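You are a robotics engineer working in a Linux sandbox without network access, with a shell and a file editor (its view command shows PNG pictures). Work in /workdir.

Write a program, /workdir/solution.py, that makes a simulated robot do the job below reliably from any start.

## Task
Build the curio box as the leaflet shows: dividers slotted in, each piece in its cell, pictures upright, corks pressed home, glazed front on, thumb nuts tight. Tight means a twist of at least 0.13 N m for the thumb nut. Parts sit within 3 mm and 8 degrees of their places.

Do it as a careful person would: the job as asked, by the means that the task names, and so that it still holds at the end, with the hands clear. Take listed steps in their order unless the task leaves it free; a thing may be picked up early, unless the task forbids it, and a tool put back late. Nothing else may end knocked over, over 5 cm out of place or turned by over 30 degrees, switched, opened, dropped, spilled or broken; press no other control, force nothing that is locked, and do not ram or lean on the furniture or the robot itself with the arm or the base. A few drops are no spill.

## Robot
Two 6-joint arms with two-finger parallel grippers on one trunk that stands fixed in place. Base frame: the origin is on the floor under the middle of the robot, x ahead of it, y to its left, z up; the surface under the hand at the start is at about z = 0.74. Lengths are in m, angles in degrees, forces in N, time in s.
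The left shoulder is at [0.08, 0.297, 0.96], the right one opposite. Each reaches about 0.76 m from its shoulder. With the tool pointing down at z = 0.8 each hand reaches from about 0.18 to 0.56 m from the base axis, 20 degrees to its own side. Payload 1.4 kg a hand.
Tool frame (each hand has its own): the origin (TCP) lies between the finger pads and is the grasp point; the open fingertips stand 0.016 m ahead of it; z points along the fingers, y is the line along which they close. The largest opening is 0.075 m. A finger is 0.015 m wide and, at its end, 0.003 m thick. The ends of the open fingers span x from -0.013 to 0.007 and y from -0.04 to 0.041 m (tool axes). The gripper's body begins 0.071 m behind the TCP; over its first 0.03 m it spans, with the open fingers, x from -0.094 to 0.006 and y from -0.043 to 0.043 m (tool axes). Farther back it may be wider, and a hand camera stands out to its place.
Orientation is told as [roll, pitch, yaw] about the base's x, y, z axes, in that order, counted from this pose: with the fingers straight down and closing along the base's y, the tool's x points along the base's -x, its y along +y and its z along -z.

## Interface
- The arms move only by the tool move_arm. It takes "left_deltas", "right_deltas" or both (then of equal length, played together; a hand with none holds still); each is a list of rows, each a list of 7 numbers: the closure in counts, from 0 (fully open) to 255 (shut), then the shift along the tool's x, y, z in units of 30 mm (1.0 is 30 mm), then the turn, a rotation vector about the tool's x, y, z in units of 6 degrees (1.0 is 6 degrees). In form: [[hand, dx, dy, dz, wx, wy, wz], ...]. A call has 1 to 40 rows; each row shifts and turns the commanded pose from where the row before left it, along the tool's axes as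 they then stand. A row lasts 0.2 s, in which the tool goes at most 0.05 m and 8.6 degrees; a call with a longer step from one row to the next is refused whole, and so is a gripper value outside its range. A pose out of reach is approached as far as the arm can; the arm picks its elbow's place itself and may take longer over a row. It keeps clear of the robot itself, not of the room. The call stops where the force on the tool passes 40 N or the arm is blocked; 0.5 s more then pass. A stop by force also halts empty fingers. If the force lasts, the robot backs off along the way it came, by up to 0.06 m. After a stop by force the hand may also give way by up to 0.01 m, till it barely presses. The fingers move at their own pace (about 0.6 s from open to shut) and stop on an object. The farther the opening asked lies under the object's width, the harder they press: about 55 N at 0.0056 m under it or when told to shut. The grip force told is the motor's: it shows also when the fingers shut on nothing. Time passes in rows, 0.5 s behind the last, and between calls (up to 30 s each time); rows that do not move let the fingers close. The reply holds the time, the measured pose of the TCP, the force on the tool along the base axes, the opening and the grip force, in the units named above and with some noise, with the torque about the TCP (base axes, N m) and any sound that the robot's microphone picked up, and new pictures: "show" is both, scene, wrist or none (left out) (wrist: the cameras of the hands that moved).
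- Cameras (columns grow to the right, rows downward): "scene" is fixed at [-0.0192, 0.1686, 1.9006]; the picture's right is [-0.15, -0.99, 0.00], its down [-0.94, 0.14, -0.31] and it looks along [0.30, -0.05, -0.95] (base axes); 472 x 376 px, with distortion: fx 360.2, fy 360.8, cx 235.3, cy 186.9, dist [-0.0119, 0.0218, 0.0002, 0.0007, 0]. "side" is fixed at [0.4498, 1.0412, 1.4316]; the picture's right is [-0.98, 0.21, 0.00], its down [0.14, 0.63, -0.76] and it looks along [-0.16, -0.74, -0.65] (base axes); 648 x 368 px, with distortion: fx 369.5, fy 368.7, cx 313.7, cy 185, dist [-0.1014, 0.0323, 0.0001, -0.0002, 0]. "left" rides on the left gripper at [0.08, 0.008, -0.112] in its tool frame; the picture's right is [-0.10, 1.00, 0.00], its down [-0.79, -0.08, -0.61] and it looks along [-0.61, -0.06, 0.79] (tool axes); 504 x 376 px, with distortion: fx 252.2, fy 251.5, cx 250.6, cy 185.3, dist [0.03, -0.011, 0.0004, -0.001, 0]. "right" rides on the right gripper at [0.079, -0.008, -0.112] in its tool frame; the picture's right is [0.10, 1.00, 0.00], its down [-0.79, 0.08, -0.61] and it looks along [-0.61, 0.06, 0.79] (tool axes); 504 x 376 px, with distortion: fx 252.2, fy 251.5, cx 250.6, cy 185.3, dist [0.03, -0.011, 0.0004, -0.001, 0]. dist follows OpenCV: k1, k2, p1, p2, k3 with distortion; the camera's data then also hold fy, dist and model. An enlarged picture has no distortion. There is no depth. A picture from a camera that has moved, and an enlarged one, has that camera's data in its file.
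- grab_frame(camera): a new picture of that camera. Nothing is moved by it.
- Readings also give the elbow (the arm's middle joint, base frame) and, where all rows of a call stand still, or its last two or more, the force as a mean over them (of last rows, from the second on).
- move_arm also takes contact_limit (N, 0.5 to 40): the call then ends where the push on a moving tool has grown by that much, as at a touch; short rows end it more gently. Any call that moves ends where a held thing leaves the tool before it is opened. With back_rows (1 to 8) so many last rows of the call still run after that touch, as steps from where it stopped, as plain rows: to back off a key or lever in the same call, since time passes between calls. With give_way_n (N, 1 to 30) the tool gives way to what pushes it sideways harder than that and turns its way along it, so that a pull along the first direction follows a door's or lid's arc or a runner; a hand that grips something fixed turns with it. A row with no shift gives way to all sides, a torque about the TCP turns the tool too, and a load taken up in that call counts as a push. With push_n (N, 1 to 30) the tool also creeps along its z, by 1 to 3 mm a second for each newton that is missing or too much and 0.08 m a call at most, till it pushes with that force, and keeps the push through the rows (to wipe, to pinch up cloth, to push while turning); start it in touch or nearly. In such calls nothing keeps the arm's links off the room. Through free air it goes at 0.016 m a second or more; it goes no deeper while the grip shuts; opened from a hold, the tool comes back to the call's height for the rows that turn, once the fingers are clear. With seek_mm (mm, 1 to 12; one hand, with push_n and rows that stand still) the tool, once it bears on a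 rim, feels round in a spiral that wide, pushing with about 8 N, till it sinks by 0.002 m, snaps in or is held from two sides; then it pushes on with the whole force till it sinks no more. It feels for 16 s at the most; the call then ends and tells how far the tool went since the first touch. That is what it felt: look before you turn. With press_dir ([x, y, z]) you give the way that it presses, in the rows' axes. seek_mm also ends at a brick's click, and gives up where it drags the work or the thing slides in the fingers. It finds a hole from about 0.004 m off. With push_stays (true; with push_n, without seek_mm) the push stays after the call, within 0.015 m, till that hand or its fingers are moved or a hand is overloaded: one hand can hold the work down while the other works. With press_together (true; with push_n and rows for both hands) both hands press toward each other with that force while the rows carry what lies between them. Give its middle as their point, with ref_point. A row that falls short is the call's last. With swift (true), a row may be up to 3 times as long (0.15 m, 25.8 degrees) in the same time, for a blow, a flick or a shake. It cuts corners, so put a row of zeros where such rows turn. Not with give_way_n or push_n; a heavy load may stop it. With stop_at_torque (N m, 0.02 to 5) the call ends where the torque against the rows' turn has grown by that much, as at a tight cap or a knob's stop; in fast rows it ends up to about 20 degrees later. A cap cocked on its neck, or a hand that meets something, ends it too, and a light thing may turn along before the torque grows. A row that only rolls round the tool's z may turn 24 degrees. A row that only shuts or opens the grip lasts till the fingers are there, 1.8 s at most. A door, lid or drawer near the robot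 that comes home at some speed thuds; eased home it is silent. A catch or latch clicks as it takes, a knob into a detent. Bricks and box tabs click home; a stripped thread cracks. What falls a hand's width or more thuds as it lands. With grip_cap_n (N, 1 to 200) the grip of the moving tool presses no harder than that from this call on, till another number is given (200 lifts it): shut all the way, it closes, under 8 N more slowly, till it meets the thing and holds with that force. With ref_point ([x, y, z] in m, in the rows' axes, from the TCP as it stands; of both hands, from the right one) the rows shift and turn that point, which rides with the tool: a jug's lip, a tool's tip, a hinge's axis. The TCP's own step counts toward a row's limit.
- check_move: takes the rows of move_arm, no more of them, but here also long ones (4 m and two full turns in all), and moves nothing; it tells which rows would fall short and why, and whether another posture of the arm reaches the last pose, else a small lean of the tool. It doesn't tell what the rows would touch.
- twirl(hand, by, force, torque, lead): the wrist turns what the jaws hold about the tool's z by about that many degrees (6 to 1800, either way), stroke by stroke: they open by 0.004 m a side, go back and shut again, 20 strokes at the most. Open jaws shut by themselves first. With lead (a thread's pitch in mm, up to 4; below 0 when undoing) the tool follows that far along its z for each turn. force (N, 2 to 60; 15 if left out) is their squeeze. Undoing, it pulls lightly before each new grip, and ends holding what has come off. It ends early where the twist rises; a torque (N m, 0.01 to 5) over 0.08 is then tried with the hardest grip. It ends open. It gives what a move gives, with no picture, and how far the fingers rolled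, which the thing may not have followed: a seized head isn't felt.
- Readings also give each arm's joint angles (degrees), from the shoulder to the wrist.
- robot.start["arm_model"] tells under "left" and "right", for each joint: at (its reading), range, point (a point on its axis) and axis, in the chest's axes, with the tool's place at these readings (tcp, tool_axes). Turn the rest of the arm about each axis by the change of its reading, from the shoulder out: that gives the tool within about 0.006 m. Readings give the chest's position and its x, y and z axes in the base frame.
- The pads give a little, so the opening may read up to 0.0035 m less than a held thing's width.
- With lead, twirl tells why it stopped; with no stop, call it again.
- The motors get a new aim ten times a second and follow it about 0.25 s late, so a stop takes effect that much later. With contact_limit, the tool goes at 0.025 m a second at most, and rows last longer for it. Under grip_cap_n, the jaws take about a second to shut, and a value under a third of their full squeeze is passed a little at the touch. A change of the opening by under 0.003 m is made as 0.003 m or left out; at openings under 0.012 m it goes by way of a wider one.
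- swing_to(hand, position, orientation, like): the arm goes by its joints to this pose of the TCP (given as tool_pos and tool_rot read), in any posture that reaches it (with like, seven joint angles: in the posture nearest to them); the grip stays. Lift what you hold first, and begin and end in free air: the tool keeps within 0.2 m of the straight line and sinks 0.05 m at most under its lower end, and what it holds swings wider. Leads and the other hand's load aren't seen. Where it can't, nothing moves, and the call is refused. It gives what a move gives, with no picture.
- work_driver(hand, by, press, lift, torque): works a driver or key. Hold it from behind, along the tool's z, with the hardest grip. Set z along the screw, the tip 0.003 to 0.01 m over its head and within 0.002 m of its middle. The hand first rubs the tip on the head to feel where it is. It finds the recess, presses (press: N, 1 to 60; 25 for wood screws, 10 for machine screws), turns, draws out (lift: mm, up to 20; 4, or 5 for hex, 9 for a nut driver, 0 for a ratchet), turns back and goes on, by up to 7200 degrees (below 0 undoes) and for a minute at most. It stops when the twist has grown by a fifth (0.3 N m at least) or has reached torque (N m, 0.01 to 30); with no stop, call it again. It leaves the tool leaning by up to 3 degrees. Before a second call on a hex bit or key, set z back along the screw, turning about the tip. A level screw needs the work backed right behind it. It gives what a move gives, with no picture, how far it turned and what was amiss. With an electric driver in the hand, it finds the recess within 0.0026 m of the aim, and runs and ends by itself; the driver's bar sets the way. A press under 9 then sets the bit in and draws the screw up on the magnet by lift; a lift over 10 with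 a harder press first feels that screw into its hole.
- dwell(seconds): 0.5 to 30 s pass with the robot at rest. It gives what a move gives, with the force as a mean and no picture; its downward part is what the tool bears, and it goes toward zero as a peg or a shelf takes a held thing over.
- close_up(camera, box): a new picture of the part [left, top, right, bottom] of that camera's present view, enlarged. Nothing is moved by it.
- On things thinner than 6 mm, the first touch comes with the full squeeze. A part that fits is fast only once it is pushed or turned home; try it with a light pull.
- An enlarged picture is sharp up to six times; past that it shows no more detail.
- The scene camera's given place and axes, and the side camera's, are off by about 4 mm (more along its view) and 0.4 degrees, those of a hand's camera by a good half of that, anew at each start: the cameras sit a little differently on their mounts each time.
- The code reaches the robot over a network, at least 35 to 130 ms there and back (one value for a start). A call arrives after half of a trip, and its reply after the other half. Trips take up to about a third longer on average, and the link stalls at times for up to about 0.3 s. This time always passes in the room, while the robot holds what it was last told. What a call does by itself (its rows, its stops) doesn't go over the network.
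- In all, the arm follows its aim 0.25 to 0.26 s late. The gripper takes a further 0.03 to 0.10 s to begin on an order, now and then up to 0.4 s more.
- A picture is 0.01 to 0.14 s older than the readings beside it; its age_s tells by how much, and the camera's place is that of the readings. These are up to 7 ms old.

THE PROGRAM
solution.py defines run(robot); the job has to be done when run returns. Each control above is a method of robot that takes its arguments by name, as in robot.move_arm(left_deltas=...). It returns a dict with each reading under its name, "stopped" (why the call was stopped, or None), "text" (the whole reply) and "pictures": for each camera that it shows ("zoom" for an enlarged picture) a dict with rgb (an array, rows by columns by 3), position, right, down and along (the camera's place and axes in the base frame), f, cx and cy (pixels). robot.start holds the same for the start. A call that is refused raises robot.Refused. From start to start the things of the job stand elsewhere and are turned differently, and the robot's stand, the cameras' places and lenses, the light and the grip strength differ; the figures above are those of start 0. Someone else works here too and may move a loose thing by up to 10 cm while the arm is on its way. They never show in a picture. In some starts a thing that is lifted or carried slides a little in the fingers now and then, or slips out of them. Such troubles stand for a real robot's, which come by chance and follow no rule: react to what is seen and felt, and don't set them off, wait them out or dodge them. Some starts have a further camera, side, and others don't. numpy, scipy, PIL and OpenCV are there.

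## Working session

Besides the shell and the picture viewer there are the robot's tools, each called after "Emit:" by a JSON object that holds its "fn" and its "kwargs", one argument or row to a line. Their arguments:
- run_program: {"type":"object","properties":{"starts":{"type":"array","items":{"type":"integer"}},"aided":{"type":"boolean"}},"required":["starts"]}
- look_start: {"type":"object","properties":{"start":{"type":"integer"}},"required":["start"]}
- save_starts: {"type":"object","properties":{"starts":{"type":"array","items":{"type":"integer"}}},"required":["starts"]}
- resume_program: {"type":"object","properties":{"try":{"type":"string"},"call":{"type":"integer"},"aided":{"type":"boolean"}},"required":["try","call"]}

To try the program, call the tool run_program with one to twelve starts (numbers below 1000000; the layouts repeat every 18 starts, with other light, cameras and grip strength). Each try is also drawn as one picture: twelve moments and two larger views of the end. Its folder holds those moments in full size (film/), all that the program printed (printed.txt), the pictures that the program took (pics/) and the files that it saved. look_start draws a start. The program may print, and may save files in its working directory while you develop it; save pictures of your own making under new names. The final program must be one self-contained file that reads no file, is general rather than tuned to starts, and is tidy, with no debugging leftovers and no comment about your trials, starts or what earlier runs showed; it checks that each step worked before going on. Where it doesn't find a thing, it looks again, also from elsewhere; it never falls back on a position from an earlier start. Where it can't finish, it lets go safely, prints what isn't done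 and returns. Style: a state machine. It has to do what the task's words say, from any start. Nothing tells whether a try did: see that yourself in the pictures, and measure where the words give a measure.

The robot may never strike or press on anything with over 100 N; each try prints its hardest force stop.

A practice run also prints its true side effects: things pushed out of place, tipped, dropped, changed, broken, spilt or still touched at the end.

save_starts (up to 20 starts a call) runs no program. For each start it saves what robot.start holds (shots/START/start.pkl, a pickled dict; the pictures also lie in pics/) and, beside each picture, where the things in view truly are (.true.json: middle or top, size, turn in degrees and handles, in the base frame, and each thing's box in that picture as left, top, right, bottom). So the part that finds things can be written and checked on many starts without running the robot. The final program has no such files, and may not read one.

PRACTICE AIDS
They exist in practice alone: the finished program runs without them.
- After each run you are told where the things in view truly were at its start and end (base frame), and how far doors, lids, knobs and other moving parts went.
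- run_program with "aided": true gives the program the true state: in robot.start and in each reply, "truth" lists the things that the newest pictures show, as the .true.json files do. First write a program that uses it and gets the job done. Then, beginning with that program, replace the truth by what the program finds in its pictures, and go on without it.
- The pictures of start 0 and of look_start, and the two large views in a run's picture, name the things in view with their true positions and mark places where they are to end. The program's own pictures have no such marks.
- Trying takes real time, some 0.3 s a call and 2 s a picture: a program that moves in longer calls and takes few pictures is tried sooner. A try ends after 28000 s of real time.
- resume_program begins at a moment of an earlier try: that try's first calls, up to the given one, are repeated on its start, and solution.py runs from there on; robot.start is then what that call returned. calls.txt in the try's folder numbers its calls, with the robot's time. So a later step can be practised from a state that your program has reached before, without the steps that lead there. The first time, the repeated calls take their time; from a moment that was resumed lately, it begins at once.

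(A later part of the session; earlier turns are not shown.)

```bash
cd /workdir && cat src/p4_arm.py src/p5_space.py
```

```text
# ---------------------------------------------------------------------------------------------
# Calibration and arm motion

NO_LOAD = np.zeros((0, 3))


class Calibration:
    """A Kalman filter for what the readings get wrong, and for the place of the case.

    Per arm it holds the joints' offsets and sag, a drift of the TCP that the joints take up, the tilt of the base and
    the camera's seat. The drift about cancels the offsets in the middle of the arm's range.
    """
    PART = {"left": slice(0, 20), "right": slice(20, 40)}
    MIDDLE = np.array([0, 32, 99, 49, 0, 0]) * DEG

    def __init__(self):
        mean = np.r_[np.zeros(6), np.array([0.03, 0.03, 0.4]) * DEG, np.zeros(11)]
        spread = np.r_[np.array([0.8, 0.6, 0.6, 4, 1.8, 3.5, 0.02, 0.05, 0.2]) * DEG, np.full(3, 4 * MM),
                       np.full(2, 0.7 * DEG), np.full(3, 2.2 * MM), np.full(3, 0.2 * DEG)]
        motion, torques = leverage("left", self.MIDDLE)
        ties = np.eye(20)
        ties[9:12, :9] = -np.c_[motion[:3], motion[:3, 1:4] * torques]
        self.state = np.r_[ties @ mean, ties @ mean, 0, 0, 0]
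        self.covariance = block_diag(*[ties * spread**2 @ ties.T] * 2, np.zeros((3, 3)))
        self.pivots = {side: frame(None, forward(side, self.MIDDLE)[0][:3, 3]) for side in SIDES}
        self.mounts = {}

    def own(self, side, state=None):
        return (self.state if state is None else state)[self.PART[side]]

    def base(self, side, state=None):
        return self.pivots[side] @ frame(rot([*self.own(side, state)[12:14], 0])) @ inv(self.pivots[side])

    def error(self, side, q, state=None):
        """What the joints' true angles differ by from these readings."""
        own, (motion, torques) = self.own(side, state), leverage(side, q)
        error = own[:6] + np.linalg.solve(motion.T @ motion + 1e-4 * np.eye(6), own[9:12] @ motion[:3])
        error[1:4] += own[6:9] * torques
        return error

    def tool(self, side, q, state=None):
        return self.base(side, state) @ forward(side, q + self.error(side, q, state))[0]

    def camera(self, side, q, state=None):
        return self.tool(side, q, state) @ self.mounts[side] @ twist(self.own(side, state)[14:])

    def case(self, state=None):
        return on_table(*(self.state if state is None else state)[40:])

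    def angles(self, side, pose):
        """The joint readings at which the tool truly has this pose, or comes as near to it as it can.

        The elbow's error grows as the inverse of its bend, so each round solves for the bend directly.
        """
        true = inverse(side, inv(self.base(side)) @ pose)
        true[2] = max(true[2], STRAIGHT)
        q = true + FOLDING * max(50 * DEG - true[2], 0)
        for _ in range(4):
            error = self.error(side, q)
            product = error[2] * (q[2] - STRAIGHT)
            bend = max(true[2] - STRAIGHT, 4 * DEG, 2 * np.sqrt(max(product, 0)))
            q = true - error
            q += FOLDING * (STRAIGHT + (bend + np.sqrt(abs(bend**2 - 4 * product))) / 2 - q[2])
        return q

    def expect_case(self, pose):
        """Starts anew from the scene camera's word on where the case is."""
        self.state[40:] = *pose[:2, 3], yaw_of(pose)
        self.covariance = block_diag(self.covariance[:40, :40], np.diag([6 * MM, 6 * MM, 0.5 * DEG]) ** 2)

    def update(self, side, q, fit, body, noise):
        """Takes in the fit of a body whose pose `body(state)` gives. Tells whether it was credible enough for that."""
        camera, axes, expected = self.camera(side, q), fit.axes, inv(body(self.state))

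        def apparent(state):
            return untwist(inv(axes) @ camera @ inv(self.camera(side, q, state)) @ body(state) @ expected @ axes)

        seen = untwist(inv(axes) @ fit.pose @ expected @ axes)
        noise = np.linalg.inv(fit.information * 0.3 + 1e-3 * np.eye(6)) + np.diag(noise) ** 2
        used = np.r_[np.arange(40)[self.PART[side]], 40:43]
        state, H = self.state.copy(), np.zeros((6, 43))
        for _ in range(2):
            here = apparent(state)
            H[:, used] = np.array([apparent(state + 1e-5 * step) - here for step in np.eye(43)[used]]).T / 1e-5
            spread = H @ self.covariance @ H.T + noise
            gain = self.covariance @ H.T @ np.linalg.inv(spread)
            miss = seen - here + H @ (state - self.state)
            state = self.state + gain @ miss
        note("    surprise", np.sqrt(miss @ np.linalg.solve(spread, miss) / 6))  #D
        if miss @ np.linalg.solve(spread, miss) > 6 * 4**2:
            return False
        self.state, self.covariance = state, self.covariance - gain @ spread @ gain.T
        return True


class Arm:
    """One arm, moved and read in true poses. `load` holds points of what it carries, in the tool frame."""
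    PLAY = np.array([0.8, 0.6, 0.6, 0.5, 0.8, 0.8]) * DEG
    KEEP_OFF = np.array([2, 2, 5, 1.5, 2, 2]) * DEG
    STIFFNESS = np.array([80.0, 80, 80, 40, 10, 10])

    def __init__(self, robot, side, calibration):
        self.robot, self.side, self.calibration = robot, side, calibration
        self.closure, self.load, self.heard, self.in_step = 0.0, NO_LOAD, 0, True
        self.take(robot.start)
        self.command = self.reading
        calibration.mounts[side] = inv(self.reading) @ Picture(robot.start["pictures"][side]).pose

    def take(self, reply):
        roll, pitch, yaw = np.array(reply[self.side + "_tool_rot"]) * DEG
        self.reading = frame(rot_z(yaw) @ rot_y(pitch) @ rot_x(roll) @ DOWN, reply[self.side + "_tool_pos"])
        self.q = inverse(self.side, self.reading)
        self.width = reply[self.side + "_width"]
        self.force = np.array(reply[self.side + "_ft_force"])
        self.torque = np.array(reply[self.side + "_wrist_torque"])
        self.reply = reply

    @property
    def pose(self):
        return self.calibration.tool(self.side, self.q)

    @property
    def camera(self):
        return self.calibration.camera(self.side, self.q)

    @property
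    def aim(self):
        """The true pose that the command stands for."""
        return self.calibration.tool(self.side, inverse(self.side, self.command))

    def angles(self, pose):
        return self.calibration.angles(self.side, pose)

    def true(self, q):
        return q + self.calibration.error(self.side, q)

    def slack(self, q):
        """How far the nearest joint is from its limit, as read or in truth. The elbow counts less, as it nears its end fast."""
        both = np.array([q, self.true(q)])
        room = np.minimum(both.min(0) - JOINT_LOW, JOINT_HIGH - both.max(0))
        room[2] = (min(room[2], q[2] - np.ptp(both[:, 2]) - JOINT_LOW[2]) - 6 * DEG) * 0.5
        return room.min()

    def paced(self, start, goal):
        """The poses, one a row, on the way between two joint readings. A nearly straight elbow moves slowly,
        and so does the arm where the readings' error changes fast."""
        shares = np.linspace(0, 1, 2 + int(np.abs(goal - start).max() / (4 * DEG)))
        path = start + (goal - start) * shares[:, None]
        ways = np.array([untwist(inv(a) @ b) for a, b in itertools.pairwise(forward(self.side, q)[0] for q in path)])
        elbow = np.abs(np.diff(path[:, 2])) / (np.interp(path[1:, 2] / DEG, (45, 85), (2.5, 6)) * DEG)
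        drift = np.abs(np.diff([self.true(q) - q for q in path], axis=0)).max(1) / DEG
        rows = np.r_[0, np.cumsum(np.max([norm(ways[:, :3]) / 0.045, norm(ways[:, 3:]) / (7.8 * DEG), elbow, drift], axis=0) + 1e-6)]
        return [forward(self.side, start + (goal - start) * share)[0]
                for share in np.interp(np.linspace(0, rows[-1], int(rows[-1]) + 2)[1:], rows, shares)]

    def swing(self, *waypoints, pause=0, **options):
        """Goes by the joints through these joint readings, each kept inside the limits."""
        steps = []
        for q in waypoints:
            for pose in self.paced(inverse(self.side, self.command), np.clip(q, JOINT_LOW + self.KEEP_OFF, JOINT_HIGH - self.KEEP_OFF)):
                steps.append(untwist(inv(self.command) @ pose))
                self.command = pose
        rows = [[float(v) for v in (self.closure, *step[:3] / 0.03, *step[3:] / (6 * DEG))]
                for step in steps + [np.zeros(6)] * pause]
        for first in range(0, len(rows), 40):
            self.take(self.robot.move_arm(**{self.side + "_deltas": rows[first:first + 40]}, **options))
            self.heard += self.reply["text"].count("heard: snap")
            if self.reply["stopped"] or "out of reach" in self.reply["text"]:
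                self.command, self.in_step = self.reading, False
                raise Trouble(f"the {self.side} arm stopped: {self.reply['stopped'] or 'it fell short'}")

    def send(self, poses, **options):
        self.swing(*map(self.angles, poses), **options)

    def get_in_step(self):
        """After a stop or hard work the robot's commanded pose is only roughly known; an absolute move sets it anew."""
        roll, pitch, yaw = Rotation.from_matrix(self.command[:3, :3] @ DOWN).as_euler("xyz", degrees=True)
        self.in_step = False
        with contextlib.suppress(self.robot.Refused):
            self.take(self.robot.swing_to(hand=self.side, position=self.command[:3, 3].tolist(), orientation=[roll, pitch, yaw],
                                          like=list(self.reply[self.side + "_joint angles"])))
            self.in_step = True
        note("  in step", self.in_step, inv(self.command) @ self.reading)  #D

    def line(self, *targets, step=40 * MM, turn=7 * DEG, **options):
        """Goes straight through these true poses."""
        poses, last = [], self.aim
        for target in targets:
            way = untwist(inv(last) @ target)
            count = int(max(norm(way[:3]) / step, norm(way[3:]) / turn)) + 1
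            poses += [blend(last, target, (k + 1) / count) for k in range(count)]
            last = target
        self.send(poses, **options)

    def nudge(self, target, gain=1.0, **options):
        """Moves the command by what the tool lacks of this true pose."""
        way = untwist(inv(self.pose) @ target) * gain
        count = int(max(norm(way[:3]) / 0.01, norm(way[3:]) / (4 * DEG))) + 1
        lead = inverse(self.side, self.command) - self.q
        self.swing(*(self.angles(self.pose @ twist(way * (k + 1) / count)) + lead for k in range(count)), **options)

    def settle(self, target, across=0.8 * MM, height=1.5 * MM, tries=5):
        for _ in range(tries):
            if gap_xy(self.pose, target) < across and abs(self.pose[2, 3] - target[2, 3]) < height:
                break
            self.nudge(target, 0.8)

    def come_down(self, target, bias):
        """Backs off and comes down to the pose, with the joints' play taken up the same way each time."""
        high, middle, low = (self.angles(raised(target, height)) + bias for height in (0.01, 0.004, 0))
        way = np.sign(low - high)
        way[[0, 4, 5]] = 1
        back = high - way * self.PLAY
        self.swing(self.angles(raised(self.aim, 0.008)), back, back, high, high, middle, low)

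    def sink(self, depth, rows=3):
        self.send([raised(self.aim, -depth * (k + 1) / rows) for k in range(rows)])

    def wiggle(self, radius, turns=2):
        """Circles about the command, wider where the arm is softer."""
        ring = [[radius * np.cos(a), (radius + 1.5 * MM) * np.sin(a), 0] for a in np.arange(6 * turns) * np.pi / 3]
        self.send([shifted(self.aim, rot_z(self.q[0]) @ offset) for offset in ring] + [self.aim])

    def leaning(self, q, point, force):
        """The joint command that makes a point of the tool, held up at these joint readings, bear with this force."""
        lever = forward(self.side, self.true(q))[0][:3, :3] @ point
        return q + np.r_[force, np.cross(lever, force)] @ leverage(self.side, self.true(q))[0] / self.STIFFNESS

    def jaws(self, width, **options):
        self.closure = float(np.clip(255 * (1 - width / 0.075), 0, 255))
        self.swing(pause=1, **options)

    def hand(self, tool=None, margin=1.5):
        """The hand as a body that hides things."""
        return self.pose if tool is None else tool, finger_models(round(self.width / MM), UNKNOWN, margin) + [PALM]

    def picture(self):
        picture = Picture(self.robot.grab_frame(camera=self.side)["pictures"][self.side])
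        picture.pose = self.camera
        return picture


def enlarged(robot, camera, whole, low, high):
    """A part of a camera's view, with its pose carried over from the whole picture."""
    picture = Picture(robot.close_up(camera=camera, box=[int(round(v)) for v in (*low, *high)])["pictures"]["zoom"])
    picture.pose = whole.pose @ inv(whole.told) @ picture.told
    return picture


def close_up(robot, camera, whole, points):
    """An enlarged picture that holds these points."""
    pixels = np.clip(whole.pixels(points), 0, whole.size)
    half = whole.size / 2 * np.clip((np.ptp(pixels, axis=0) / whole.size).max(), 1 / 6, 1)
    middle = np.clip((pixels.min(0) + pixels.max(0)) / 2, half, whole.size - half)
    return enlarged(robot, camera, whole, middle - half, middle + half)


# ---------------------------------------------------------------------------------------------
# Free space

class Terrain:
    """A height map of what stands on the table, widened by several margins. Well beyond the mat, all counts as taken."""
    MARGINS = (1, 2, 4, 7, 12)
    ORIGIN, SHAPE = np.array([0.0, -0.8]), (1000, 1700)

    def __init__(self, bodies, leaflet=on_table(0.8, 0), mat=np.array([[0.9, -0.8], [0.9, 0.9]])):
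        heights = np.zeros(self.SHAPE, np.uint8)
        footprints = [apply(pose, solid.corners()) for pose, solids in bodies for solid in solids]
        footprints += [apply(leaflet, block_hull((x, 200), (-215, 215), (0, (x + 4) * 1.73)).corners())
                       for x in range(0, 150, 4)]
        for corners in sorted(footprints, key=lambda corners: corners[:, 2].max()):
            outline = cv2.convexHull(np.round((corners[:, :2] - self.ORIGIN)[:, ::-1] / MM * 8).astype(np.int32))
            cv2.fillConvexPoly(heights, outline, min((corners[:, 2].max() - TABLE_Z) / MM, 255), shift=3)
        heights[:165, 360:1240] = 123
        for shoulder in SHOULDER.values():
            cv2.circle(heights, np.round((shoulder[:2] - self.ORIGIN)[::-1] / MM).astype(int).tolist(), 64, 254, -1)
        right, left = (mat[:, 1].min() - 0.12 - self.ORIGIN[1]) / MM, (mat[:, 1].max() + 0.12 - self.ORIGIN[1]) / MM
        heights[240:, :max(int(right), 0)] = heights[240:, int(left):] = 210
        heights[int(max(mat[:, 0].max(), leaflet[0, 3] + 0.19) / MM) + 10:] = 255
        self.maps = [cv2.dilate(heights, cv2.getStructuringElement(cv2.MORPH_ELLIPSE, (2 * m + 1, 2 * m + 1)))
                     for m in self.MARGINS]

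    def clearance(self, points, least=0):
        """The widest margin, in mm, by which all points stay beside what is higher than they are."""
        i, j = np.clip(np.round((points[:, :2] - self.ORIGIN) / MM), 0, np.subtract(self.SHAPE, 1)).astype(int).T
        height = np.minimum((points[:, 2] - TABLE_Z) / MM, 255)
        for margin, heights in list(zip(self.MARGINS, self.maps))[::-1]:
            if margin >= least and (height > heights[i, j]).all():
                return margin
        return 0

    def shows(self, eye, point):
        """Whether the line of sight passes over everything."""
        return self.clearance(np.linspace(point, eye, 40)) > 0


@functools.lru_cache(maxsize=None)
def hand_points(width_mm):
    """Points on the hand in the tool frame; those far from the fingertips stand out by a margin."""
    fingers = np.vstack([hull.edges()[0] for hull in finger_models(width_mm)])
    fingers[:, 0] *= np.where((fingers[:, 0] < 0) & (fingers[:, 2] < 0), 1.18, 1)
    points = [fingers[fingers[:, 2] > -30 * MM], fingers[::6]]
    points += [part for hull in (PALM, WRIST, CAMERA) for part in (hull.edges()[0], hull.corners())]
    return np.vstack(points)


def arm_points(arm, q):
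    """Points under the forearm and the wrist."""
    places = forward(arm.side, arm.true(q))[1]
    spine = np.vstack([np.linspace(places[2], places[3], 6), places[4]])
    return (spine[:, None] + 0.035 * np.array([[1, 0, -1], [-1, 0, -1], [0, 1, -1], [0, -1, -1]])).reshape(-1, 3)


def body_points(arm, q):
    """Points on the hand, its load and the arm at these joint readings."""
    hand = np.vstack([hand_points(int(arm.width / MM))[::3], arm.load])
    return np.vstack([apply(arm.calibration.tool(arm.side, q), hand), arm_points(arm, q)])


def arm_body(arm):
    """The whole arm as a body that hides things."""
    places = forward(arm.side, arm.true(arm.q))[1]
    cube = block_hull(*[(-45, 45)] * 3).corners()
    links = [Hull(np.vstack([a + cube, b + cube]) / MM) for a, b in zip(places[1:], places[2:])]
    return np.eye(4), links + [Posed(arm.pose, solid) for solid in arm.hand()[1] + [WRIST, CAMERA]]


def plan_swing(arm, goal, terrain, other):
    """Joint waypoints from where the arm is to `goal`, drawn back as far as it takes to pass freely."""
    others = cKDTree(body_points(other, other.q))

    def apart(points):
        return others.query(points[::4], distance_upper_bound=0.1)[0].min()

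    def free(a, b):
        count = int(np.abs(b - a).max() / (3 * DEG)) + 2
        for k in range(1, count):
            q = a + (b - a) * k / count
            room = 15 * MM * min(1.0, np.abs(q - arm.q).max() / (12 * DEG), np.abs(q - goal).max() / (12 * DEG))
            world = body_points(arm, q)
            if apart(world) < berth:
                return False
            if not terrain.clearance(world - UP * room, least=7 if room > 14 * MM else 1):
                return False
        return True

    def retreats(q):
        """Places to draw back to from these joint readings: straight up, or by the shoulder."""
        up = [arm.angles(raised(arm.calibration.tool(arm.side, q), height)) for height in (0.04, 0.08, 0.13)]
        back = [np.clip(q + angle * DEG * np.array([0, -1, 0.45, 0.4, 0, 0]), JOINT_LOW + 0.17, JOINT_HIGH - 0.17)
                for angle in (12, 24, 40, 60, 80)]
        return [q] + [via for via in up + back if arm.slack(via) > 2 * DEG and free(q, via)]

    berth = min(0.07, *(0.85 * apart(body_points(arm, q)) for q in (arm.q, goal)))
    if free(arm.q, goal):
        return [goal]
    routes = [[arm.q, a, b, goal] for a, b in itertools.product(retreats(arm.q), retreats(goal))]
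    for _, a, b, _ in sorted(routes, key=lambda route: np.abs(np.diff(route, axis=0)).max(1).sum()):
        if free(a, b):
            return [via for via in (a, b) if via is not arm.q and via is not goal] + [goal]
    return None


def looking_at(arm, point, axes, distance, row=-0.25):
    """The tool pose with these axes that shows the point over the fingertips."""
    mount = arm.calibration.mounts[arm.side]
    return frame(axes, point - axes @ apply(mount, np.array([0, row, 1]) * distance))


def bearing(side, point):
    return np.arctan2(point[1] - SHOULDER[side][1], point[0] - SHOULDER[side][0])


def viewpoints(arms, points, terrain):
    """Arms and tool poses whose camera shows these points, the best first."""
    middle, options = points.mean(0), []
    for arm, yaw, lean, distance in itertools.product(arms, (0, -25, 25, -50, 50), (25, 10, 40, 55), (0.2, 0.27, 0.36)):
        pose = looking_at(arm, middle, pointing(bearing(arm.side, middle) + yaw * DEG, lean * DEG), distance)
        q = arm.angles(pose)
        if arm.slack(q) > 4 * DEG and terrain.clearance(body_points(arm, q) - UP * 0.025, 12):
            eye = (pose @ arm.calibration.mounts[arm.side])[:3, 3]
            seen = np.mean([terrain.shows(eye, point) for point in points])
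            options.append((seen - distance + 0.5 * unit(eye - middle)[2] - 0.1 * abs(q[0]), arm, pose))
    return [option[1:] for option in sorted(options, key=lambda option: -option[0])]
```

```bash
cd /workdir && cat src/p6_parts.py
```

```text
# ---------------------------------------------------------------------------------------------
# The parts, and ways to grip and move them

HOVER, RELEASE = 45 * MM, 7 * MM
ROUND = np.arange(24) * 15 * DEG
LEANS = np.array([20, 10, 30, 0, 40, -10, 48, -20]) * DEG
FINGERTIP = np.array([5, 0, 16]) * MM
NUT_OPENING, NUT_CAUGHT, NUT_SEATED, CORK_HOME = 32 * MM, 53.1, 48.4, 23.5


class Part:
    """One piece of the kit. `goal` is its pose in the case, `entry` the height at which it meets its seat,
    `tips` how far over its foot the fingertips stay, and `turns` the turns that leave it the same."""

    def __init__(self, name, solids, goal, entry, tips, widths, turns, bulk=None):
        self.name, self.kind, self.solids, self.bulk = name, name.split()[-1], solids, bulk or solids
        self.goal, self.entry, self.tips = at(*np.array(goal[:3]) * MM, *goal[3:]), entry * MM, tips * MM
        self.widths, self.turns = np.array(widths) * MM, turns
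        self.small = self.kind not in ("divider", "front")
        self.points = np.vstack([solid.corners() for solid in self.bulk])
        self.outline = self.points[::4] if self.small else np.vstack([solid.edges(np.ones(3))[0] for solid in solids])[::4]
        self.middle = (self.points.min(0) + self.points.max(0)) / 2
        self.pose, self.placed, self.done, self.tries = None, False, False, 0

    def width(self, grip):
        return grip[:2, 1] ** 2 @ self.widths / norm(grip[:2, 1]) ** 2

    def opening(self, grip):
        """How wide the jaws come down on it."""
        return self.width(grip) + 14 * MM * (1 + abs(grip[2, 1]))

    def around(self, pose, factor):
        return apply(pose, (self.points - self.middle) * factor + self.middle)

    def pinched(self, held, across):
        """Its pose in the tool's frame, squared up and centred by the jaws, which close along `across` in its frame."""
        if self.kind != "front":
            held = frame(rot(np.cross(held[:3, :3] @ across, [0, 1, 0]))) @ held
        return shifted(held, [0, -apply(held, self.middle)[1], 0])

    def grips(self, banks=(0, -4, 4)):
        """Ways to hold it: how little each is liked, the tool's pose in the part's frame as it closes, and the
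        pose that it has afterwards. These differ where a banked hand takes a divider that then tips into line."""
        yaws = np.arange(4) * np.pi / 2 if self.kind == "block" else [0.0]
        shifts = np.array([0, -0.25, 0.25, -0.5, 0.5, -0.72, 0.72]) * self.points[:, 0].max()
        for yaw, lean, shift, bank in itertools.product(yaws, LEANS, *((shifts, banks) if self.kind == "divider" else ([0], [0]))):
            cost = ((lean - 15 * DEG) / (25 * DEG)) ** 2 + (shift / 0.04) ** 2 + 0.3 * (len(yaws) > 1 and np.cos(yaw) > 0.5)
            grip, pivot = grip_at(yaw, lean, self.tips, shift), at(z=self.tips + 5 * MM)
            yield cost + abs(bank) / 2, pivot @ frame(rot_x(bank * DEG)) @ inv(pivot) @ grip, grip


def grip_at(yaw, lean, tips, shift=0.0):
    """The tool over a point on the x axis, with the lowest corner of its fingertips at the height `tips`."""
    axes = pointing(yaw, lean)
    height = tips + 5 * MM * np.cos(lean) + 6 * MM * abs(np.sin(lean))
    return frame(axes, np.array([shift, 0, height]) - axes[:, 2] * 11 * MM)


def kit():
    """The parts in the leaflet's order."""
    both = np.array([0, np.pi])
    parts = [Part("long divider", LONG_DIVIDER, (0, 0, FLOOR), RIM, 22, (3, 3), both)]
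    parts += [Part("short divider", SHORT_DIVIDER, (x, 0, FLOOR, np.pi / 2), RIM, 22, (3, 3), both) for x in (-64, 0, 64)]
    parts += [Part(f"{name} jar", jar_model(colour), (*CELLS[f"{name} jar"], FLOOR), SEAT_TOP, 9, (28, 28), ROUND, GLASS)
              for name, colour in PIGMENT.items()]
    parts += [Part("cork", CORK, (*CELLS[f"{name} jar"], CORK_HOME + 1.7), FLOOR + 23, 8, (23, 23), ROUND)
              for name in PIGMENT]
    parts += [Part(f"{name} reel", reel_model(colour), (*CELLS[f"{name} reel"], FLOOR), PEG_TOP, 10, (25, 25), ROUND)
              for name, colour in THREAD.items()]
    parts += [Part(f"{name} block", [slab(30, 40, 0, 26, colour, dim(colour, 0.65), step=2 * MM)],
                   (*CELLS[f"{name} block"], FLOOR), SEAT_TOP, 10, (30, 40), [0.0]) for name, colour in PAINT.items()]
    parts += [Part("glazed front", FRONT, (0, 0, RIM), STUD_TOP, 11, (20, 20), both)]
    parts += [Part("thumb nut", NUT, (x, y, NUT_CAUGHT), STUD_TOP + 1, 4.5, (20, 20), ROUND) for x, y in STUDS]
    return parts


def strain(arm, pose, opening, terrain, rise=HOVER):
    """How awkward it is to come down to this tool pose with this opening; infinite where it can't be done."""
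    q = inverse(arm.side, pose)
    if (q < JOINT_LOW).any() or (q > JOINT_HIGH).any():
        return np.inf
    q = arm.angles(pose)
    room = arm.slack(q)
    room = min(room, arm.slack(arm.angles(raised(pose, rise)))) if room > 3 * DEG else room
    if room < 3 * DEG:
        return np.inf
    clearance = terrain.clearance(np.vstack([apply(pose, hand_points(int(opening / MM))), arm_points(arm, q)]))
    return 15 * DEG / room + 5 / clearance + 0.3 * q[5] ** 2 + q[0] ** 4 if clearance else np.inf


def easiest(arm, poses, opening, terrain):
    return min(((strain(arm, pose, opening, terrain), pose) for pose in poses), key=lambda option: option[0])


def stroke(arm, nut, grip, terrain):
    """The cost of screwing down a nut with this grip, the tool's pose as a stroke begins, and the stroke's angle."""
    ahead = bearing(arm.side, nut[:3, 3]) + np.arctan2(grip[0, 1], grip[1, 1])
    poses = [at(*nut[:3, 3], ahead + a * DEG) @ grip for a in range(100, -101, -10)]
    good = "".join("x" if strain(arm, pose, NUT_OPENING, terrain, 0.03) < 5.5 else " " for pose in poses)
    longest = max(good.split(" "), key=len)
    if len(longest) < 5:
        return np.inf, poses[0], 0.0
    return 60 / (len(longest) - 1) - 3, poses[good.index(longest)], (len(longest) - 1) * 10 * DEG


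class Route(NamedTuple):
    """One handling of a part: the tool's pose in the part's frame as it takes hold and afterwards, and the part's
    pose at the end. The `deed` is to "insert" it, to "stage" it on its way there, to "drag" it nearer, or to "shift"
    the rack by it."""
    cost: float
    deed: str
    arm: Arm
    touch: np.ndarray
    grip: np.ndarray
    end: np.ndarray = None


def cheapest(routes):
    return min((route for route in routes if route.cost < np.inf), key=lambda route: route.cost, default=None)


def nearest_arm(arms, pose):
    return min(arms, key=lambda arm: norm(pose[:2, 3] - SHOULDER[arm.side][:2]))


class Router:
    """Finds the easiest way to get a part from where it is to its goal."""
    EASY, DETOUR = 9.0, 4.0

    def __init__(self, arms, part, goal, terrain):
        self.part, self.terrain = part, terrain
        self.ways = [(arm, *grip) for arm in arms for grip in part.grips()]
        ends = {}
        for arm, _, _, grip in self.ways:
            if (arm, grip.tobytes()) not in ends:
                ends[arm, grip.tobytes()] = (stroke(arm, goal, grip, terrain)[:2] if part.kind == "nut"
                                             else self.reach(arm, goal, grip, part.width(grip) + RELEASE))
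        self.ends = [ends[arm, grip.tobytes()] for arm, _, _, grip in self.ways]

    def reach(self, arm, pose, grip, opening=None):
        poses = [pose @ at(yaw=turn) @ grip for turn in self.part.turns]
        return easiest(arm, poses, opening or self.part.opening(grip), self.terrain)

    def picks(self, pose):
        """For each way of holding, the route that lifts the part from this pose and leads nowhere yet."""
        routes = []
        for arm, cost, touch, grip in self.ways:
            effort, tool = self.reach(arm, pose, touch)
            if effort < np.inf and self.part.small:
                eye = (raised(tool, HOVER) @ arm.calibration.mounts[arm.side])[:3, 3]
                effort += 5 * (not self.terrain.shows(eye, apply(pose, self.part.middle)))
            turn = inv(pose) @ tool @ inv(touch)
            routes.append(Route(cost + effort, "insert", arm, turn @ touch, turn @ grip))
        return routes

    def best(self, pose, stages):
        """The best route from this pose, by way of one of the `stages` if need be; None if there is none."""
        picks = self.picks(pose)
        best = min((pick._replace(cost=pick.cost + cost, end=tool @ inv(pick.grip)) for pick, (cost, tool) in zip(picks, self.ends)),
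                   key=lambda route: route.cost)
        firsts = sorted((pick for pick in picks if pick.cost < np.inf), key=lambda pick: pick.cost)[:4 if self.part.small else None]
        lasts = sorted(((way[1] + end[0], way[0], way[3]) for way, end in zip(self.ways, self.ends)
                        if end[0] < np.inf and np.allclose(way[2], way[3])), key=lambda last: last[0])[:4]
        for stage in stages if best.cost > self.EASY and firsts and lasts else ():
            rest = self.DETOUR + 3 * gap_xy(stage, pose) + min(
                cost + self.reach(arm, stage, grip)[0] for cost, arm, grip in lasts)
            for first in firsts:
                if first.cost + rest < best.cost:
                    cost, tool = self.reach(first.arm, stage, first.grip)
                    if first.cost + cost + rest < best.cost:
                        best = first._replace(cost=first.cost + cost + rest, deed="stage", end=tool @ inv(first.grip))
        return cheapest([best])


def plan_drag(arms, part, pose, router):
    """The best way to draw a part nearer, with the shut fingertips hooked over its top edge; None if there is none."""
    arm = nearest_arm(arms, pose)
    ahead, rim = bearing(arm.side, pose[:3, 3]), apply(frame(pose[:3, :3]), part.points)
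    rim = rim[rim[:, 2] > rim[:, 2].max() - 0.5 * MM]
    sides = ConvexHull(rim[:, :2]).equations
    footprint = apply(pose, np.vstack([solid.edges(np.ones(3))[0] for solid in part.bulk]) * [1, 1, 0] + 2 * MM * UP)
    options = []
    for aside, length in itertools.product(np.outer((20, 40, 55, 65, 73, 80), (1, -1)).ravel().tolist() + [0], (0.02, 0.035, 0.05, 0.07)):
        outward, way = toward(ahead + aside * DEG), -toward(ahead + np.clip(aside, -60, 60) * DEG)
        if not all(router.terrain.clearance(footprint + way * gone, 4) for gone in np.arange(0.01, length + 0.005, 0.005)):
            continue
        end = shifted(pose, way * length)
        later = min(12 + 100 * (norm(end[:2, 3] - SHOULDER[arm.side][:2]) - 0.6), *(pick.cost for pick in router.picks(end)))
        side = max(sides, key=lambda side: side[:2] @ outward[:2] / -side[2])
        edge = pose[:3, 3] + outward * -side[2] / (side[:2] @ outward[:2]) + UP * rim[0, 2]
        for lean, roll, overhang in itertools.product((45, 52, 58, 63, 65, 68), (-60, 60, -90, 90), (6, 4)):
            axes = pointing(ahead, lean * DEG) @ rot_z(roll * DEG)
            corner = 1 if abs(roll) < 80 else np.clip(-3 * side[:2] @ axes[:2, 0], -1, 1)
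            tool = frame(axes, edge - axes @ [6.5 * corner, -2.5 * np.sign(roll), 16 - overhang] * MM)
            effort = max(strain(arm, shifted(tool, way * gone), 0, router.terrain, 0.03) for gone in (0, length / 2, length))
            cost = later + effort + 2 * (6 - overhang) + (aside / 40) ** 2 + 20 * length
            options.append(Route(cost, "drag", arm, inv(pose) @ tool, inv(pose) @ tool, end))
    return cheapest(options)


def astray(pose, home, share=1.0):
    return gap_xy(pose, home) > 0.043 * share or gap_yaw(pose, home) > 26.5 * DEG * share


def plan_shift(arms, bench, handle, wanted):
    """The least move of the rack after which the dividers, or at least a `wanted` one, can be lifted straight out;
    None if there is none. The last divider has to leave the rack near its home."""
    arm, stock, terrain = nearest_arm(arms, bench.rack), bench.stock(), bench.terrain(rack=False)
    outline = RACK[0].edges(None)[0] * [1, 1, 0] + 2 * MM * UP
    spare = at(*toward(bearing(arm.side, bench.rack[:3, 3])) * 4 * MM)
    holds, beside = {}, {part: Terrain([(bench.rack, RACK)] + [(other.pose, other.bulk) for other in stock if other is not part])
                         for part in stock}
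    for part in stock:
        routers = [Router([arm], part, bench.case @ twin.goal, terrain) for twin in bench.parts if twin.name == part.name and not twin.done]
        ways = [way for way, *ends in zip(routers[0].ways, *(router.ends for router in routers)) if min(end[0] for end in ends) < np.inf]
        tools = (part.pose @ at(yaw=turn) @ way[2] for way in ways for turn in part.turns)
        holds[part] = [inv(bench.rack) @ tool for tool in tools if beside[part].clearance(apply(tool, hand_points(18)), 2)]

    @functools.lru_cache(maxsize=None)
    def frees(move, part):
        return all(any(strain(arm, spare @ racks[move] @ at(yaw=turn * DEG) @ hold, 18 * MM, terrain) < np.inf for hold in holds[part])
                   for turn in (-2.5, 2.5))

    def distance(rack):
        return (sum(share * (gap_xy(rack, pose) + 0.09 * gap_yaw(rack, pose)) for share, pose in ((1, bench.rack), (0.5, bench.home)))
                + 0.08 * astray(rack, bench.home, 0.91))

    racks = sorted((shifted(bench.home, [x * MM, y * MM, 0]) @ at(yaw=turn * DEG)
                    for x in range(-91, 8, 7) for y in range(-60, 61, 15) for turn in range(-48, 49, 4)), key=distance)
    racks = [rack for rack in racks if len(stock) > 1 or not astray(rack, bench.home, 0.91)]
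    for (need, parts), (move, rack) in itertools.product(((all, stock), (any, wanted)), enumerate(racks)):
        path = [blend(bench.rack, rack, share) for share in np.linspace(1, 0, 7)]
        if all(terrain.clearance(apply(pose, outline), 4) for pose in path[:-2]) and need(frees(move, part) for part in parts):
            seats, options = [pose @ inv(bench.rack) @ handle.pose for pose in path[::3]], []
            for (cost, touch, grip), turn in itertools.product(handle.grips(range(-28, 29, 7)), handle.turns):
                touch, grip = at(yaw=turn) @ touch, at(yaw=turn) @ grip
                for seat in seats:
                    cost += strain(arm, seat @ touch, handle.opening(touch), terrain) / 3 if cost < np.inf else 0
                if cost < np.inf and beside[handle].clearance(apply(handle.pose @ touch, hand_points(int(handle.opening(touch) / MM))), 2):
                    options.append(Route(cost, "shift", arm, touch, grip, seats[0]))
            if options:
                return cheapest(options)
    return None
```

```bash
cd /workdir && cat src/p9_insert.py src/pa_fasten.py
```

```text
# ---------------------------------------------------------------------------------------------
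# Feeding a held part into its place

class Insertion:
    """Guides a held part by sight. Poses called `relative` are told from the part's goal.

    For a large part, the other arm is the `helper`: its camera shows from the side how the part hangs in the fingers.
    """
    SPOTS = np.array([(0, 0, 0), (-0.8, 0, 0), (0.8, 0, 0), (0, -0.7, 0), (0, 0.7, 0), (-1.6, 0, 0), (1.6, 0, 0)])
    RISE = 6

    def __init__(self, bench, arm, helper, part, held, goal):
        self.bench, self.arm, self.helper, self.part, self.held, self.goal = bench, arm, helper, part, held, goal
        self.depth, self.bias, self.tool = part.entry - part.goal[2, 3], np.zeros(6), arm.pose
        self.fixes = {}

    def tool_at(self, relative):
        return self.goal @ relative @ inv(self.held)

    def helper_pose(self, terrain):
        """The pose from which the other hand has the best view of the part, clear of the working arm."""
        arm, helper, part = self.arm, self.helper, self.part
        busy = cKDTree(np.vstack([body_points(arm, arm.angles(self.tool_at(at(z=z)))) for z in (0, 0.04, 0.09)]))
        marks = apply(raised(self.goal, self.depth), part.outline[::1 + len(part.outline) // 60])
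        holder = (self.tool_at(at(z=self.depth)), arm.hand()[1] + [WRIST, CAMERA])
        face = self.goal[:3, 1] if part.kind == "divider" else UP
        options = []
        for yaw, lean, distance, row in itertools.product(np.arange(0, 131, 15) * np.sign(SHOULDER[arm.side][1]),
                                                          (0, 12, 24, 36, 48), (0.29, 0.33, 0.38), (-0.15, -0.36)):
            pose = looking_at(helper, marks.mean(0), pointing(yaw * DEG, lean * DEG), distance, row)
            q, camera = helper.angles(pose), pose @ helper.calibration.mounts[helper.side]
            if helper.slack(q) < 6 * DEG or camera[0, 3] < 0.15:
                continue
            body = body_points(helper, q)
            if terrain.clearance(body - UP * 0.02, 12) and busy.query(body[::3])[0].min() > 0.085 + 0.01 * min(part.tries, 3):
                local, rays = apply(inv(camera), marks), marks - camera[:3, 3]
                seen = np.mean((np.abs(local[:, :2] / local[:, 2:]) < [0.93, 0.7]).all(1)
                               & (cast([holder, helper.hand(pose)], camera[:3, 3], rays)[1] > 1))
                options.append((seen**2 * min(abs(unit(rays.mean(0)) @ face), 0.55) / distance**0.5, pose))
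        note("helper", len(options), max([o[0] for o in options] + [0]))  #D
        return max(options, key=lambda option: option[0])[1] if options else None

    def sight(self, arm, hiding):
        """Like the bench's sight. Where the camera is too low to show the case, the last correction holds."""
        picture, tool = self.bench.sight(arm, hiding, self.fixes.get(arm))
        self.fixes[arm] = tool @ inv(arm.pose)
        return picture, tool

    def look(self, wide=False):
        """The part's relative pose."""
        picture, self.tool = self.sight(self.arm, [(self.arm.pose @ self.held, self.part.bulk)])
        if not self.part.small:
            self.fit_large(picture, wide)
        elif wide:
            pose = self.tool @ self.held
            fit = self.bench.close_fit(self.arm, picture, self.tool, self.part, pose, [0.002, 0.0005, 0.002, 0.01, 0.03, 0.01])
            note("  in hand", fit.score, inv(self.tool) @ fit.pose @ inv(self.held))  #D
            if fit.score > 0.6 and np.abs(apply(fit.pose, self.part.points) - apply(pose, self.part.points)).max() > 1.2 * MM:
                self.held = inv(self.tool) @ fit.pose
        relative = inv(self.goal) @ self.tool @ self.held
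        note("  look", relative, self.bench.score, self.arm.force)  #D
        return relative

    def fit_large(self, picture, wide):
        """Measures how a large part hangs in the fingers."""
        bench, part, tool = self.bench, self.part, self.tool
        pictures, holder = [picture], (tool, self.arm.hand()[1] + [CAMERA])
        scenery = [TABLE, (bench.case, bench.marks()), holder]
        if self.helper:
            side, stand = self.sight(self.helper, [holder, (tool @ self.held, part.bulk)])
            pictures.insert(0, close_up(bench.robot, self.helper.side, side, part.around(tool @ self.held, [1.1, 1.1, 1.4])))
            scenery.append(self.helper.hand(stand))

        def fitted(pose, **search):
            return Fit(pictures, pose, part.solids, scenery, [0.004, 0.0005, 0.004, 0.01, 0.05, 0.004], axes=tool,
                       blind=part.kind == "divider", **search)

        held = part.pinched(self.held, self.held[1, :3].round())
        fit = fitted(tool @ held)
        turned = [tool @ frame(rot_y(angle * DEG)) @ held for angle in (-12, -9, -6, -4, -2, 2, 4, 6, 9, 12)]
        for reach, enough in ((14, 1.0 if wide else 0.7), (70, 0.6)):
            if fit.score <= enough:
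                fit = max(fit, fitted(tool @ held, reach=reach, variants=turned), key=lambda fit: fit.score)
        if part.kind == "divider" and fit.score < 0.88:
            slid = [fitted(fit.pose @ at(x * MM)) for x in (-9, -6, -3, 3, 6, 9)]
            fit = max([fit] + [other for other in slid if other.score > fit.score + 0.02], key=lambda fit: fit.score)
        note("  large", fit.score, fit.count, inv(tool) @ fit.pose @ inv(self.held))  #D
        DEV["fit"] = fit  #D
        if fit.score < 0.6: keep("large", pictures[0], fit, scenery)  #D
        if fit.score > 0.4:
            self.held = inv(tool) @ fit.pose

    def align(self, wanted, probes, tolerance):
        """Comes down again and again, learning the arm's error, till the probes are where `wanted` puts them."""
        rounds = [(1.0, 0.01)] * (not self.bias.any()) + [(gain, 0) for gain in (0.8, 0.6, 0.5, 0.5, 0.4, 0.4, 0.4)]
        for gain, height in rounds:
            target = raised(self.tool_at(wanted), height)
            self.arm.come_down(target, self.bias)
            reached = self.look()
            if (np.abs(apply(reached, probes) - apply(wanted, probes)) < np.multiply(tolerance, MM)).all():
                break
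            self.bias += (self.arm.angles(target) - self.arm.angles(self.tool)) * gain
        return reached

    def command(self, poses):
        self.arm.swing(*(self.arm.angles(self.tool_at(relative)) + self.bias for relative in poses))

    def drop_in(self):
        """Lowers the part into its seat, starting a little elsewhere each time it bears on the rim. Tells whether it is in."""
        arm, kind = self.arm, self.part.kind
        probes = np.array([(x, y, 0) for x, y in {"front": STUDS, "block": [(-15, -20), (15, 20)]}.get(kind, [(0, 0)])]) * MM

        def height():
            offsets = apply(self.look(), probes) - probes
            return offsets[:, 2].max() if np.abs(offsets[:, :2]).max() < 3.2 * MM else np.inf

        ahead, entered = rot_z(yaw_of(inv(self.held) @ frame(DOWN))), max(self.depth - 2 * MM, self.depth / 2)
        for x, y, _ in self.SPOTS * MM @ ahead.T:
            reached = self.align(at(x, y, self.depth + 4.5 * MM), probes, (0.5, 0.45, 2) if len(probes) == 1 else (0.65, 0.65, 2.5))
            arm.sink(reached[2, 3] - self.depth + 4.5 * MM)
            now = height()
            if now > entered:
                arm.wiggle(2 * MM, 1)
                now = height()
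            for depth, limit in ((self.depth, 1.7), (2 * MM, 2.6), (3 * MM, 2.6)) if now < entered else ():
                arm.sink(depth, 4)
                arm.wiggle(2 * MM, 1)
                if height() < min(limit * MM, entered):
                    return True
            if kind == "block" and 0.8 * MM < abs(now - self.depth) < 2.5 * MM:
                self.rest_on_rim(now)
            arm.line(raised(self.tool_at(at(x, y, self.depth)), 0.012), step=10 * MM)
        return False

    def rest_on_rim(self, height):
        """Corrects the part's distance from the camera, as it bears on the rim of its seat and seems to be at this height."""
        ray = self.held[:3, 3] - self.arm.calibration.mounts[self.arm.side][:3, 3]
        self.held = shifted(self.held, ray * 0.8 * (self.depth - height) / (self.tool[2, :3] @ ray))

    def slot_in(self):
        """Feeds a divider in, first the end near the hand, then the other one. Tells whether it is down."""
        grip, half = inv(self.held), self.part.points[:, 0].max()
        end = np.sign(grip[0, 3] if abs(grip[0, 3]) > 0.012 else grip[0, 0])
        ends = np.array([[end * half, 0, 0], [-end * half, 0, 0]])

        def posed(height, rise, near=0.0, far=0.0, back=0.0):
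            """The near end at a height over the rim, the far end higher, each of them aside, and both drawn back (all in mm)."""
            turn = rot_z(end * (near - far) * MM / 2 / half) @ rot_y(end * rise * MM / 2 / half)
            return at(end * (half + back * MM), near * MM, self.depth + height * MM) @ frame(turn) @ at(-end * half)

        def offsets():
            """How far each end is from the mouth of its groove, in mm."""
            return (apply(self.look(), ends) - ends - UP * self.depth) / MM

        def enters(index, aside):
            """Lowers one end into its groove, and moves it to and fro where it bears on the rim."""
            height, back = (-4, 0) if index == 0 else (-5 - self.RISE, 1.5)
            self.command([posed(height + above, self.RISE, aside, aside, back) for above in (4, 2, 0)])
            for amount in (3, 6, 9, 0):
                now = offsets()[:index + 1]
                if now[index, 2] < -1.5 - 0.5 * index or not amount:
                    return now[index, 2] < -1.5 and (np.abs(now[:, :2]) < 2.2).all()
                self.command([posed(height, self.RISE, aside + way * amount * (1 - index), aside + way * amount * (1 + index / 2), back)
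                              for way in (0.5, 1, 1, 0, -0.5, -1, -1, 0, 0.5, 0)])

        for aside in (0, 0.5, -0.5):
            self.align(posed(4, self.RISE, aside, aside), ends, [(0.8, 0.45, 2), (3, 0.8, 3)])
            if enters(0, aside) and enters(1, aside):
                break
            self.command([posed(height, self.RISE, aside, aside) for height in (0, 6, 12)])
        else:
            return False
        height = -4 - self.RISE / 2
        for _ in range(8):
            self.command([posed(height - step, 0) for step in (4, 8, 12)])
            now = offsets()[:, 2]
            if now.mean() > height - 2:
                if now.max() < 4 - self.depth / MM:
                    return True
                self.arm.wiggle(2 * MM)
            height = now.mean()
        return False


# ---------------------------------------------------------------------------------------------
# Pressing a cork and screwing a nut

def press_cork(bench, arm, target):
    """Presses with the shut fingertips, which `target` sets on the cork. Tells whether the cork has gone home."""
    bias = np.zeros(6)
    arm.line(raised(target, 0.016))
    for gain in (1.0, 0.7, 0.5):
        arm.come_down(raised(target, 0.005), bias)
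        bias += (arm.angles(raised(target, 0.005)) - arm.angles(bench.sight(arm)[1])) * gain

    def bear(forces, pause):
        arm.swing(*(arm.leaning(arm.angles(target) + bias, FINGERTIP, -UP * force) for force in forces), pause=pause)

    def height_under(*forces):
        bear(forces, 2)
        tool = bench.sight(arm)[1]
        note("  press", forces[-1], (apply(inv(target), apply(tool, FINGERTIP)) - FINGERTIP) / MM, (apply(tool, FINGERTIP)[2] - TABLE_Z) / MM, arm.force, bench.score, true_of("cork", tool))  #D
        return (apply(tool, FINGERTIP)[2] - TABLE_Z) / MM

    snaps, before = arm.heard, height_under(0, 3, 6, 8)
    bear((12, 16, 20, 23, 26, 28), 3)
    note("  pressed", arm.force)  #D
    after = height_under(22, 16, 10, 6)
    arm.line(raised(target, 0.01), raised(target, HOVER))
    note("  snaps", arm.heard - snaps)  #D
    return arm.heard > snaps or after < min(before - 0.9, CORK_HOME + 17.5) or after < CORK_HOME + 16.6


class Screwing:
    """Screws a nut down in strokes. Each goes clockwise through `angle` from the tool's pose `start`."""
    PITCH, NEAR, STEP, TIGHT = 0.8, 1.4, 6 * DEG, 0.2

    def __init__(self, bench, arm, nut, grip):
        cost, start, self.angle = stroke(arm, nut.pose, grip, bench.terrain(nut))
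        note("  stroke", cost, self.angle / DEG, inv(start) @ arm.pose)  #D
        if cost == np.inf:
            raise Trouble("there is no room to turn it")
        self.bench, self.arm, self.nut, self.start = bench, arm, nut, inv(nut.pose) @ start
        self.height, self.bias, self.free = NUT_CAUGHT, np.zeros(6), []

    def nut_at(self, lift=0.0):
        return raised(self.bench.case @ self.nut.goal, (self.height + lift - NUT_CAUGHT) * MM)

    def tool_at(self, angle, lift=0.0):
        return self.nut_at(lift) @ at(yaw=-angle) @ self.start

    def arc(self, first, last, lift, bias):
        angles = np.linspace(first, last, int(abs(last - first) / (7.5 * DEG)) + 2)[1:]
        return [self.arm.angles(self.tool_at(angle, lift)) + bias for angle in angles]

    def back(self):
        """Opens the jaws and turns back."""
        self.arm.jaws(NUT_OPENING)
        self.arm.swing(*self.arc(self.angle, 0, 2, self.bias), *self.arc(0, 0, 0, self.bias))

    def measure(self):
        """Measures the nut's height and how far the open jaws are off it. Tells whether the nut is seen on its stud."""
        bench, arm = self.bench, self.arm
        picture, tool = bench.sight(arm)
        fit = bench.close_fit(arm, picture, tool, self.nut, self.nut_at(), [0.0005, 0.0005, 0.003] + [0.002] * 3, np.eye(3), depths=())
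        note("  nut", self.height, (fit.pose[2, 3] - TABLE_Z) / MM, fit.score, inv(self.nut_at()) @ fit.pose, "tool", inv(self.tool_at(0)) @ tool, bench.score)  #D
        seen = fit.score > 0.45 and gap_xy(fit.pose, self.nut_at()) < 2.5 * MM
        if seen:
            self.height = np.clip((self.height + (fit.pose[2, 3] - TABLE_Z) / MM) / 2, NUT_SEATED - 0.5, NUT_CAUGHT + 0.5)
        self.bias += (arm.angles(self.tool_at(0)) - arm.angles(tool)) * 0.5
        lack = inv(tool) @ self.tool_at(0)
        bench.follow_case(arm, tool, 0.3)
        if norm(lack[:3, 3]) > 3 * MM:
            arm.nudge(arm.pose @ lack)
        return seen

    def grasp(self):
        """Shuts the jaws with the hardest grip. Tells whether they hold the nut."""
        self.arm.jaws(0, grip_cap_n=200)
        return 14 * MM < self.arm.width < 22 * MM

    def turn(self):
        """One stroke, in small steps once the nut is nearly down. Tells whether it is tight."""
        arm, twists = self.arm, []
        steps = int(self.angle / self.STEP) if self.height < NUT_SEATED + self.NEAR else 2
        for first, last in itertools.pairwise(np.linspace(0, self.angle, steps + 1)):
            arm.swing(*self.arc(first, last, -2, 0))
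            twists.append(arm.torque[2])
            if steps > 2 and len(twists) > 1 and np.mean(twists[-2:]) > np.median(self.free or [0.06]) + self.TIGHT:
                note("  tight", np.array(twists) * 100, self.free)  #D
                return True
        note("  twists", np.array(twists) * 100, arm.force, arm.width / MM)  #D
        self.free += twists * (steps == 2)
        self.height = max(self.height - self.PITCH * self.angle / (2 * np.pi), NUT_SEATED - 0.5)
        return False
```

```bash
cd /workdir && grep -v -e kept -e "head pan" runs/054_start2004/log.txt | grep -n "TROUBLE" | head -3; grep -v -e kept -e "head pan" runs/054_start2004/log.txt | awk '/== choose bee/{f=1} f' | head -60 | cut -c1-260
```

```text
492:TROUBLE bee block the left arm stopped: it fell short
506:TROUBLE bee block the left arm stopped: it fell short
520:TROUBLE bee block the left arm stopped: it fell short
== choose bee block call 746 t 790 cpu 78 mem 254
  route [223.5 -141.0] (5.87 insert left 10.00 0.00 -0.00 [372.2 247.2])
== approach bee block call 747 t 790 cpu 78 mem 254
  locate bee block ((bee block 0.96 [0.0 1.3]) (thumb nut 0.84 [-5.7 -11.5]))
  hover 0.72 112 [0.6 -0.7 0.6 | -0.0 0.0 1.4]
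  close 0.95 111 [-0.1 -0.3 0.7 | 0.0 -0.0 -0.2]
== grip bee block call 751 t 802 cpu 78 mem 254
    TEXT 752 left hand out of reach, approached as far as the arm can: row 2 (row 2: the arm would meet the robot's body; short by 0.004 m and 0.0 degrees)
TROUBLE bee block the left arm stopped: it fell short
== recover bee block call 752 t 803 cpu 78 mem 254
  in step True [-0.2 0.4 0.5 | -0.2 -0.0 0.3]
== survey bee block call 755 t 811 cpu 78 mem 254
find_case 0.77 0.80 [-2.0 -0.4 -0.0 | 0.0 -0.0 0.0] [0.0 -0.0 -0.0 | 0.0 -0.0 0.0]
assign 6 () [1.0 1.0 1.0]
== choose bee block call 769 t 811 cpu 81 mem 254
  route [223.5 -141.0] (5.87 insert left 10.00 0.00 -0.00 [372.2 247.2])
== approach bee block call 770 t 811 cpu 82 mem 254
  locate bee block ((bee block 0.96 [0.0 1.3]) (thumb nut 0.84 [-5.7 -11.5]))
  hover 0.71 112 [0.2 -0.7 0.6 | -0.0 -0.0 1.6]
  close 0.95 111 [0.0 -0.5 0.8 | 0.0 -0.0 -0.4]
== grip bee block call 774 t 824 cpu 82 mem 254
    TEXT 775 left hand out of reach, approached as far as the arm can: row 2 (row 2: the arm would meet the robot's body; short by 0.008 m and 0.0 degrees)
TROUBLE bee block the left arm stopped: it fell short
== recover bee block call 775 t 825 cpu 82 mem 254
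  in step True [-0.7 0.5 0.3 | -0.2 -0.2 0.1]
== survey bee block call 778 t 833 cpu 82 mem 254
find_case 0.78 0.80 [-2.0 -0.4 -0.0 | 0.0 -0.0 -0.0] [-0.0 -0.0 -0.0 | 0.0 -0.0 -0.0]
assign 6 () [1.0 1.0 1.0]
== choose bee block call 792 t 833 cpu 85 mem 254
  route [223.5 -141.0] (5.87 insert left 10.00 0.00 -0.00 [372.2 247.2])
== approach bee block call 793 t 833 cpu 85 mem 254
  locate bee block ((bee block 0.97 [0.0 1.3]) (thumb nut 0.84 [-5.7 -11.5]))
  hover 0.70 112 [0.4 -0.8 0.7 | -0.0 0.0 1.4]
  close 0.95 111 [-0.0 -0.5 1.0 | 0.0 -0.0 -0.3]
== grip bee block call 797 t 846 cpu 85 mem 254
    TEXT 798 left hand out of reach, approached as far as the arm can: row 2 (row 2: the arm would meet the robot's body; short by 0.008 m and 0.0 degrees)
TROUBLE bee block the left arm stopped: it fell short
== recover bee block call 798 t 847 cpu 85 mem 254
  in step True [0.1 -0.6 -1.9 | -0.2 -0.1 0.3]
== survey bee block call 801 t 855 cpu 85 mem 254
find_case 0.77 0.81 [-2.0 -0.4 -0.0 | 0.0 -0.0 0.0] [0.0 0.0 -0.0 | 0.0 -0.0 0.0]
assign 6 () [1.0 1.0 1.0]
== choose bee block call 815 t 855 cpu 88 mem 254
  route [223.5 -141.0] (5.87 insert left 10.00 0.00 -0.00 [372.2 247.2])
== approach bee block call 816 t 855 cpu 89 mem 254
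  locate bee block ((bee block 0.96 [0.0 1.3]) (thumb nut 0.84 [-5.7 -11.5]))
  hover 0.68 112 [0.3 -0.6 0.6 | -0.0 0.0 1.3]
  close 0.95 111 [-0.1 -0.5 0.8 | 0.0 -0.0 -0.1]
== grip bee block call 820 t 867 cpu 89 mem 254
    TEXT 821 left hand out of reach, approached as far as the arm can: row 2 (row 2: the arm would meet the robot's body; short by 0.008 m and 0.0 degrees)
TROUBLE bee block the left arm stopped: it fell short
== recover bee block call 821 t 869 cpu 89 mem 254
  in step True [0.8 1.5 0.6 | -0.3 -0.2 0.1]
== survey bee block call 824 t 877 cpu 89 mem 254
find_case 0.77 0.80 [-2.0 -0.4 -0.0 | 0.0 -0.0 -0.0] [-0.0 0.0 -0.0 | 0.0 -0.0 -0.0]
assign 6 () [1.0 1.0 1.0]
== choose bee block call 838 t 877 cpu 92 mem 254
  route [223.5 -141.0] (5.87 insert left 10.00 0.00 -0.00 [372.2 247.2])
== approach bee block call 839 t 877 cpu 92 mem 254
  locate bee block ((bee block 0.97 [0.0 1.3]) (thumb nut 0.84 [-5.7 -11.5]))
```

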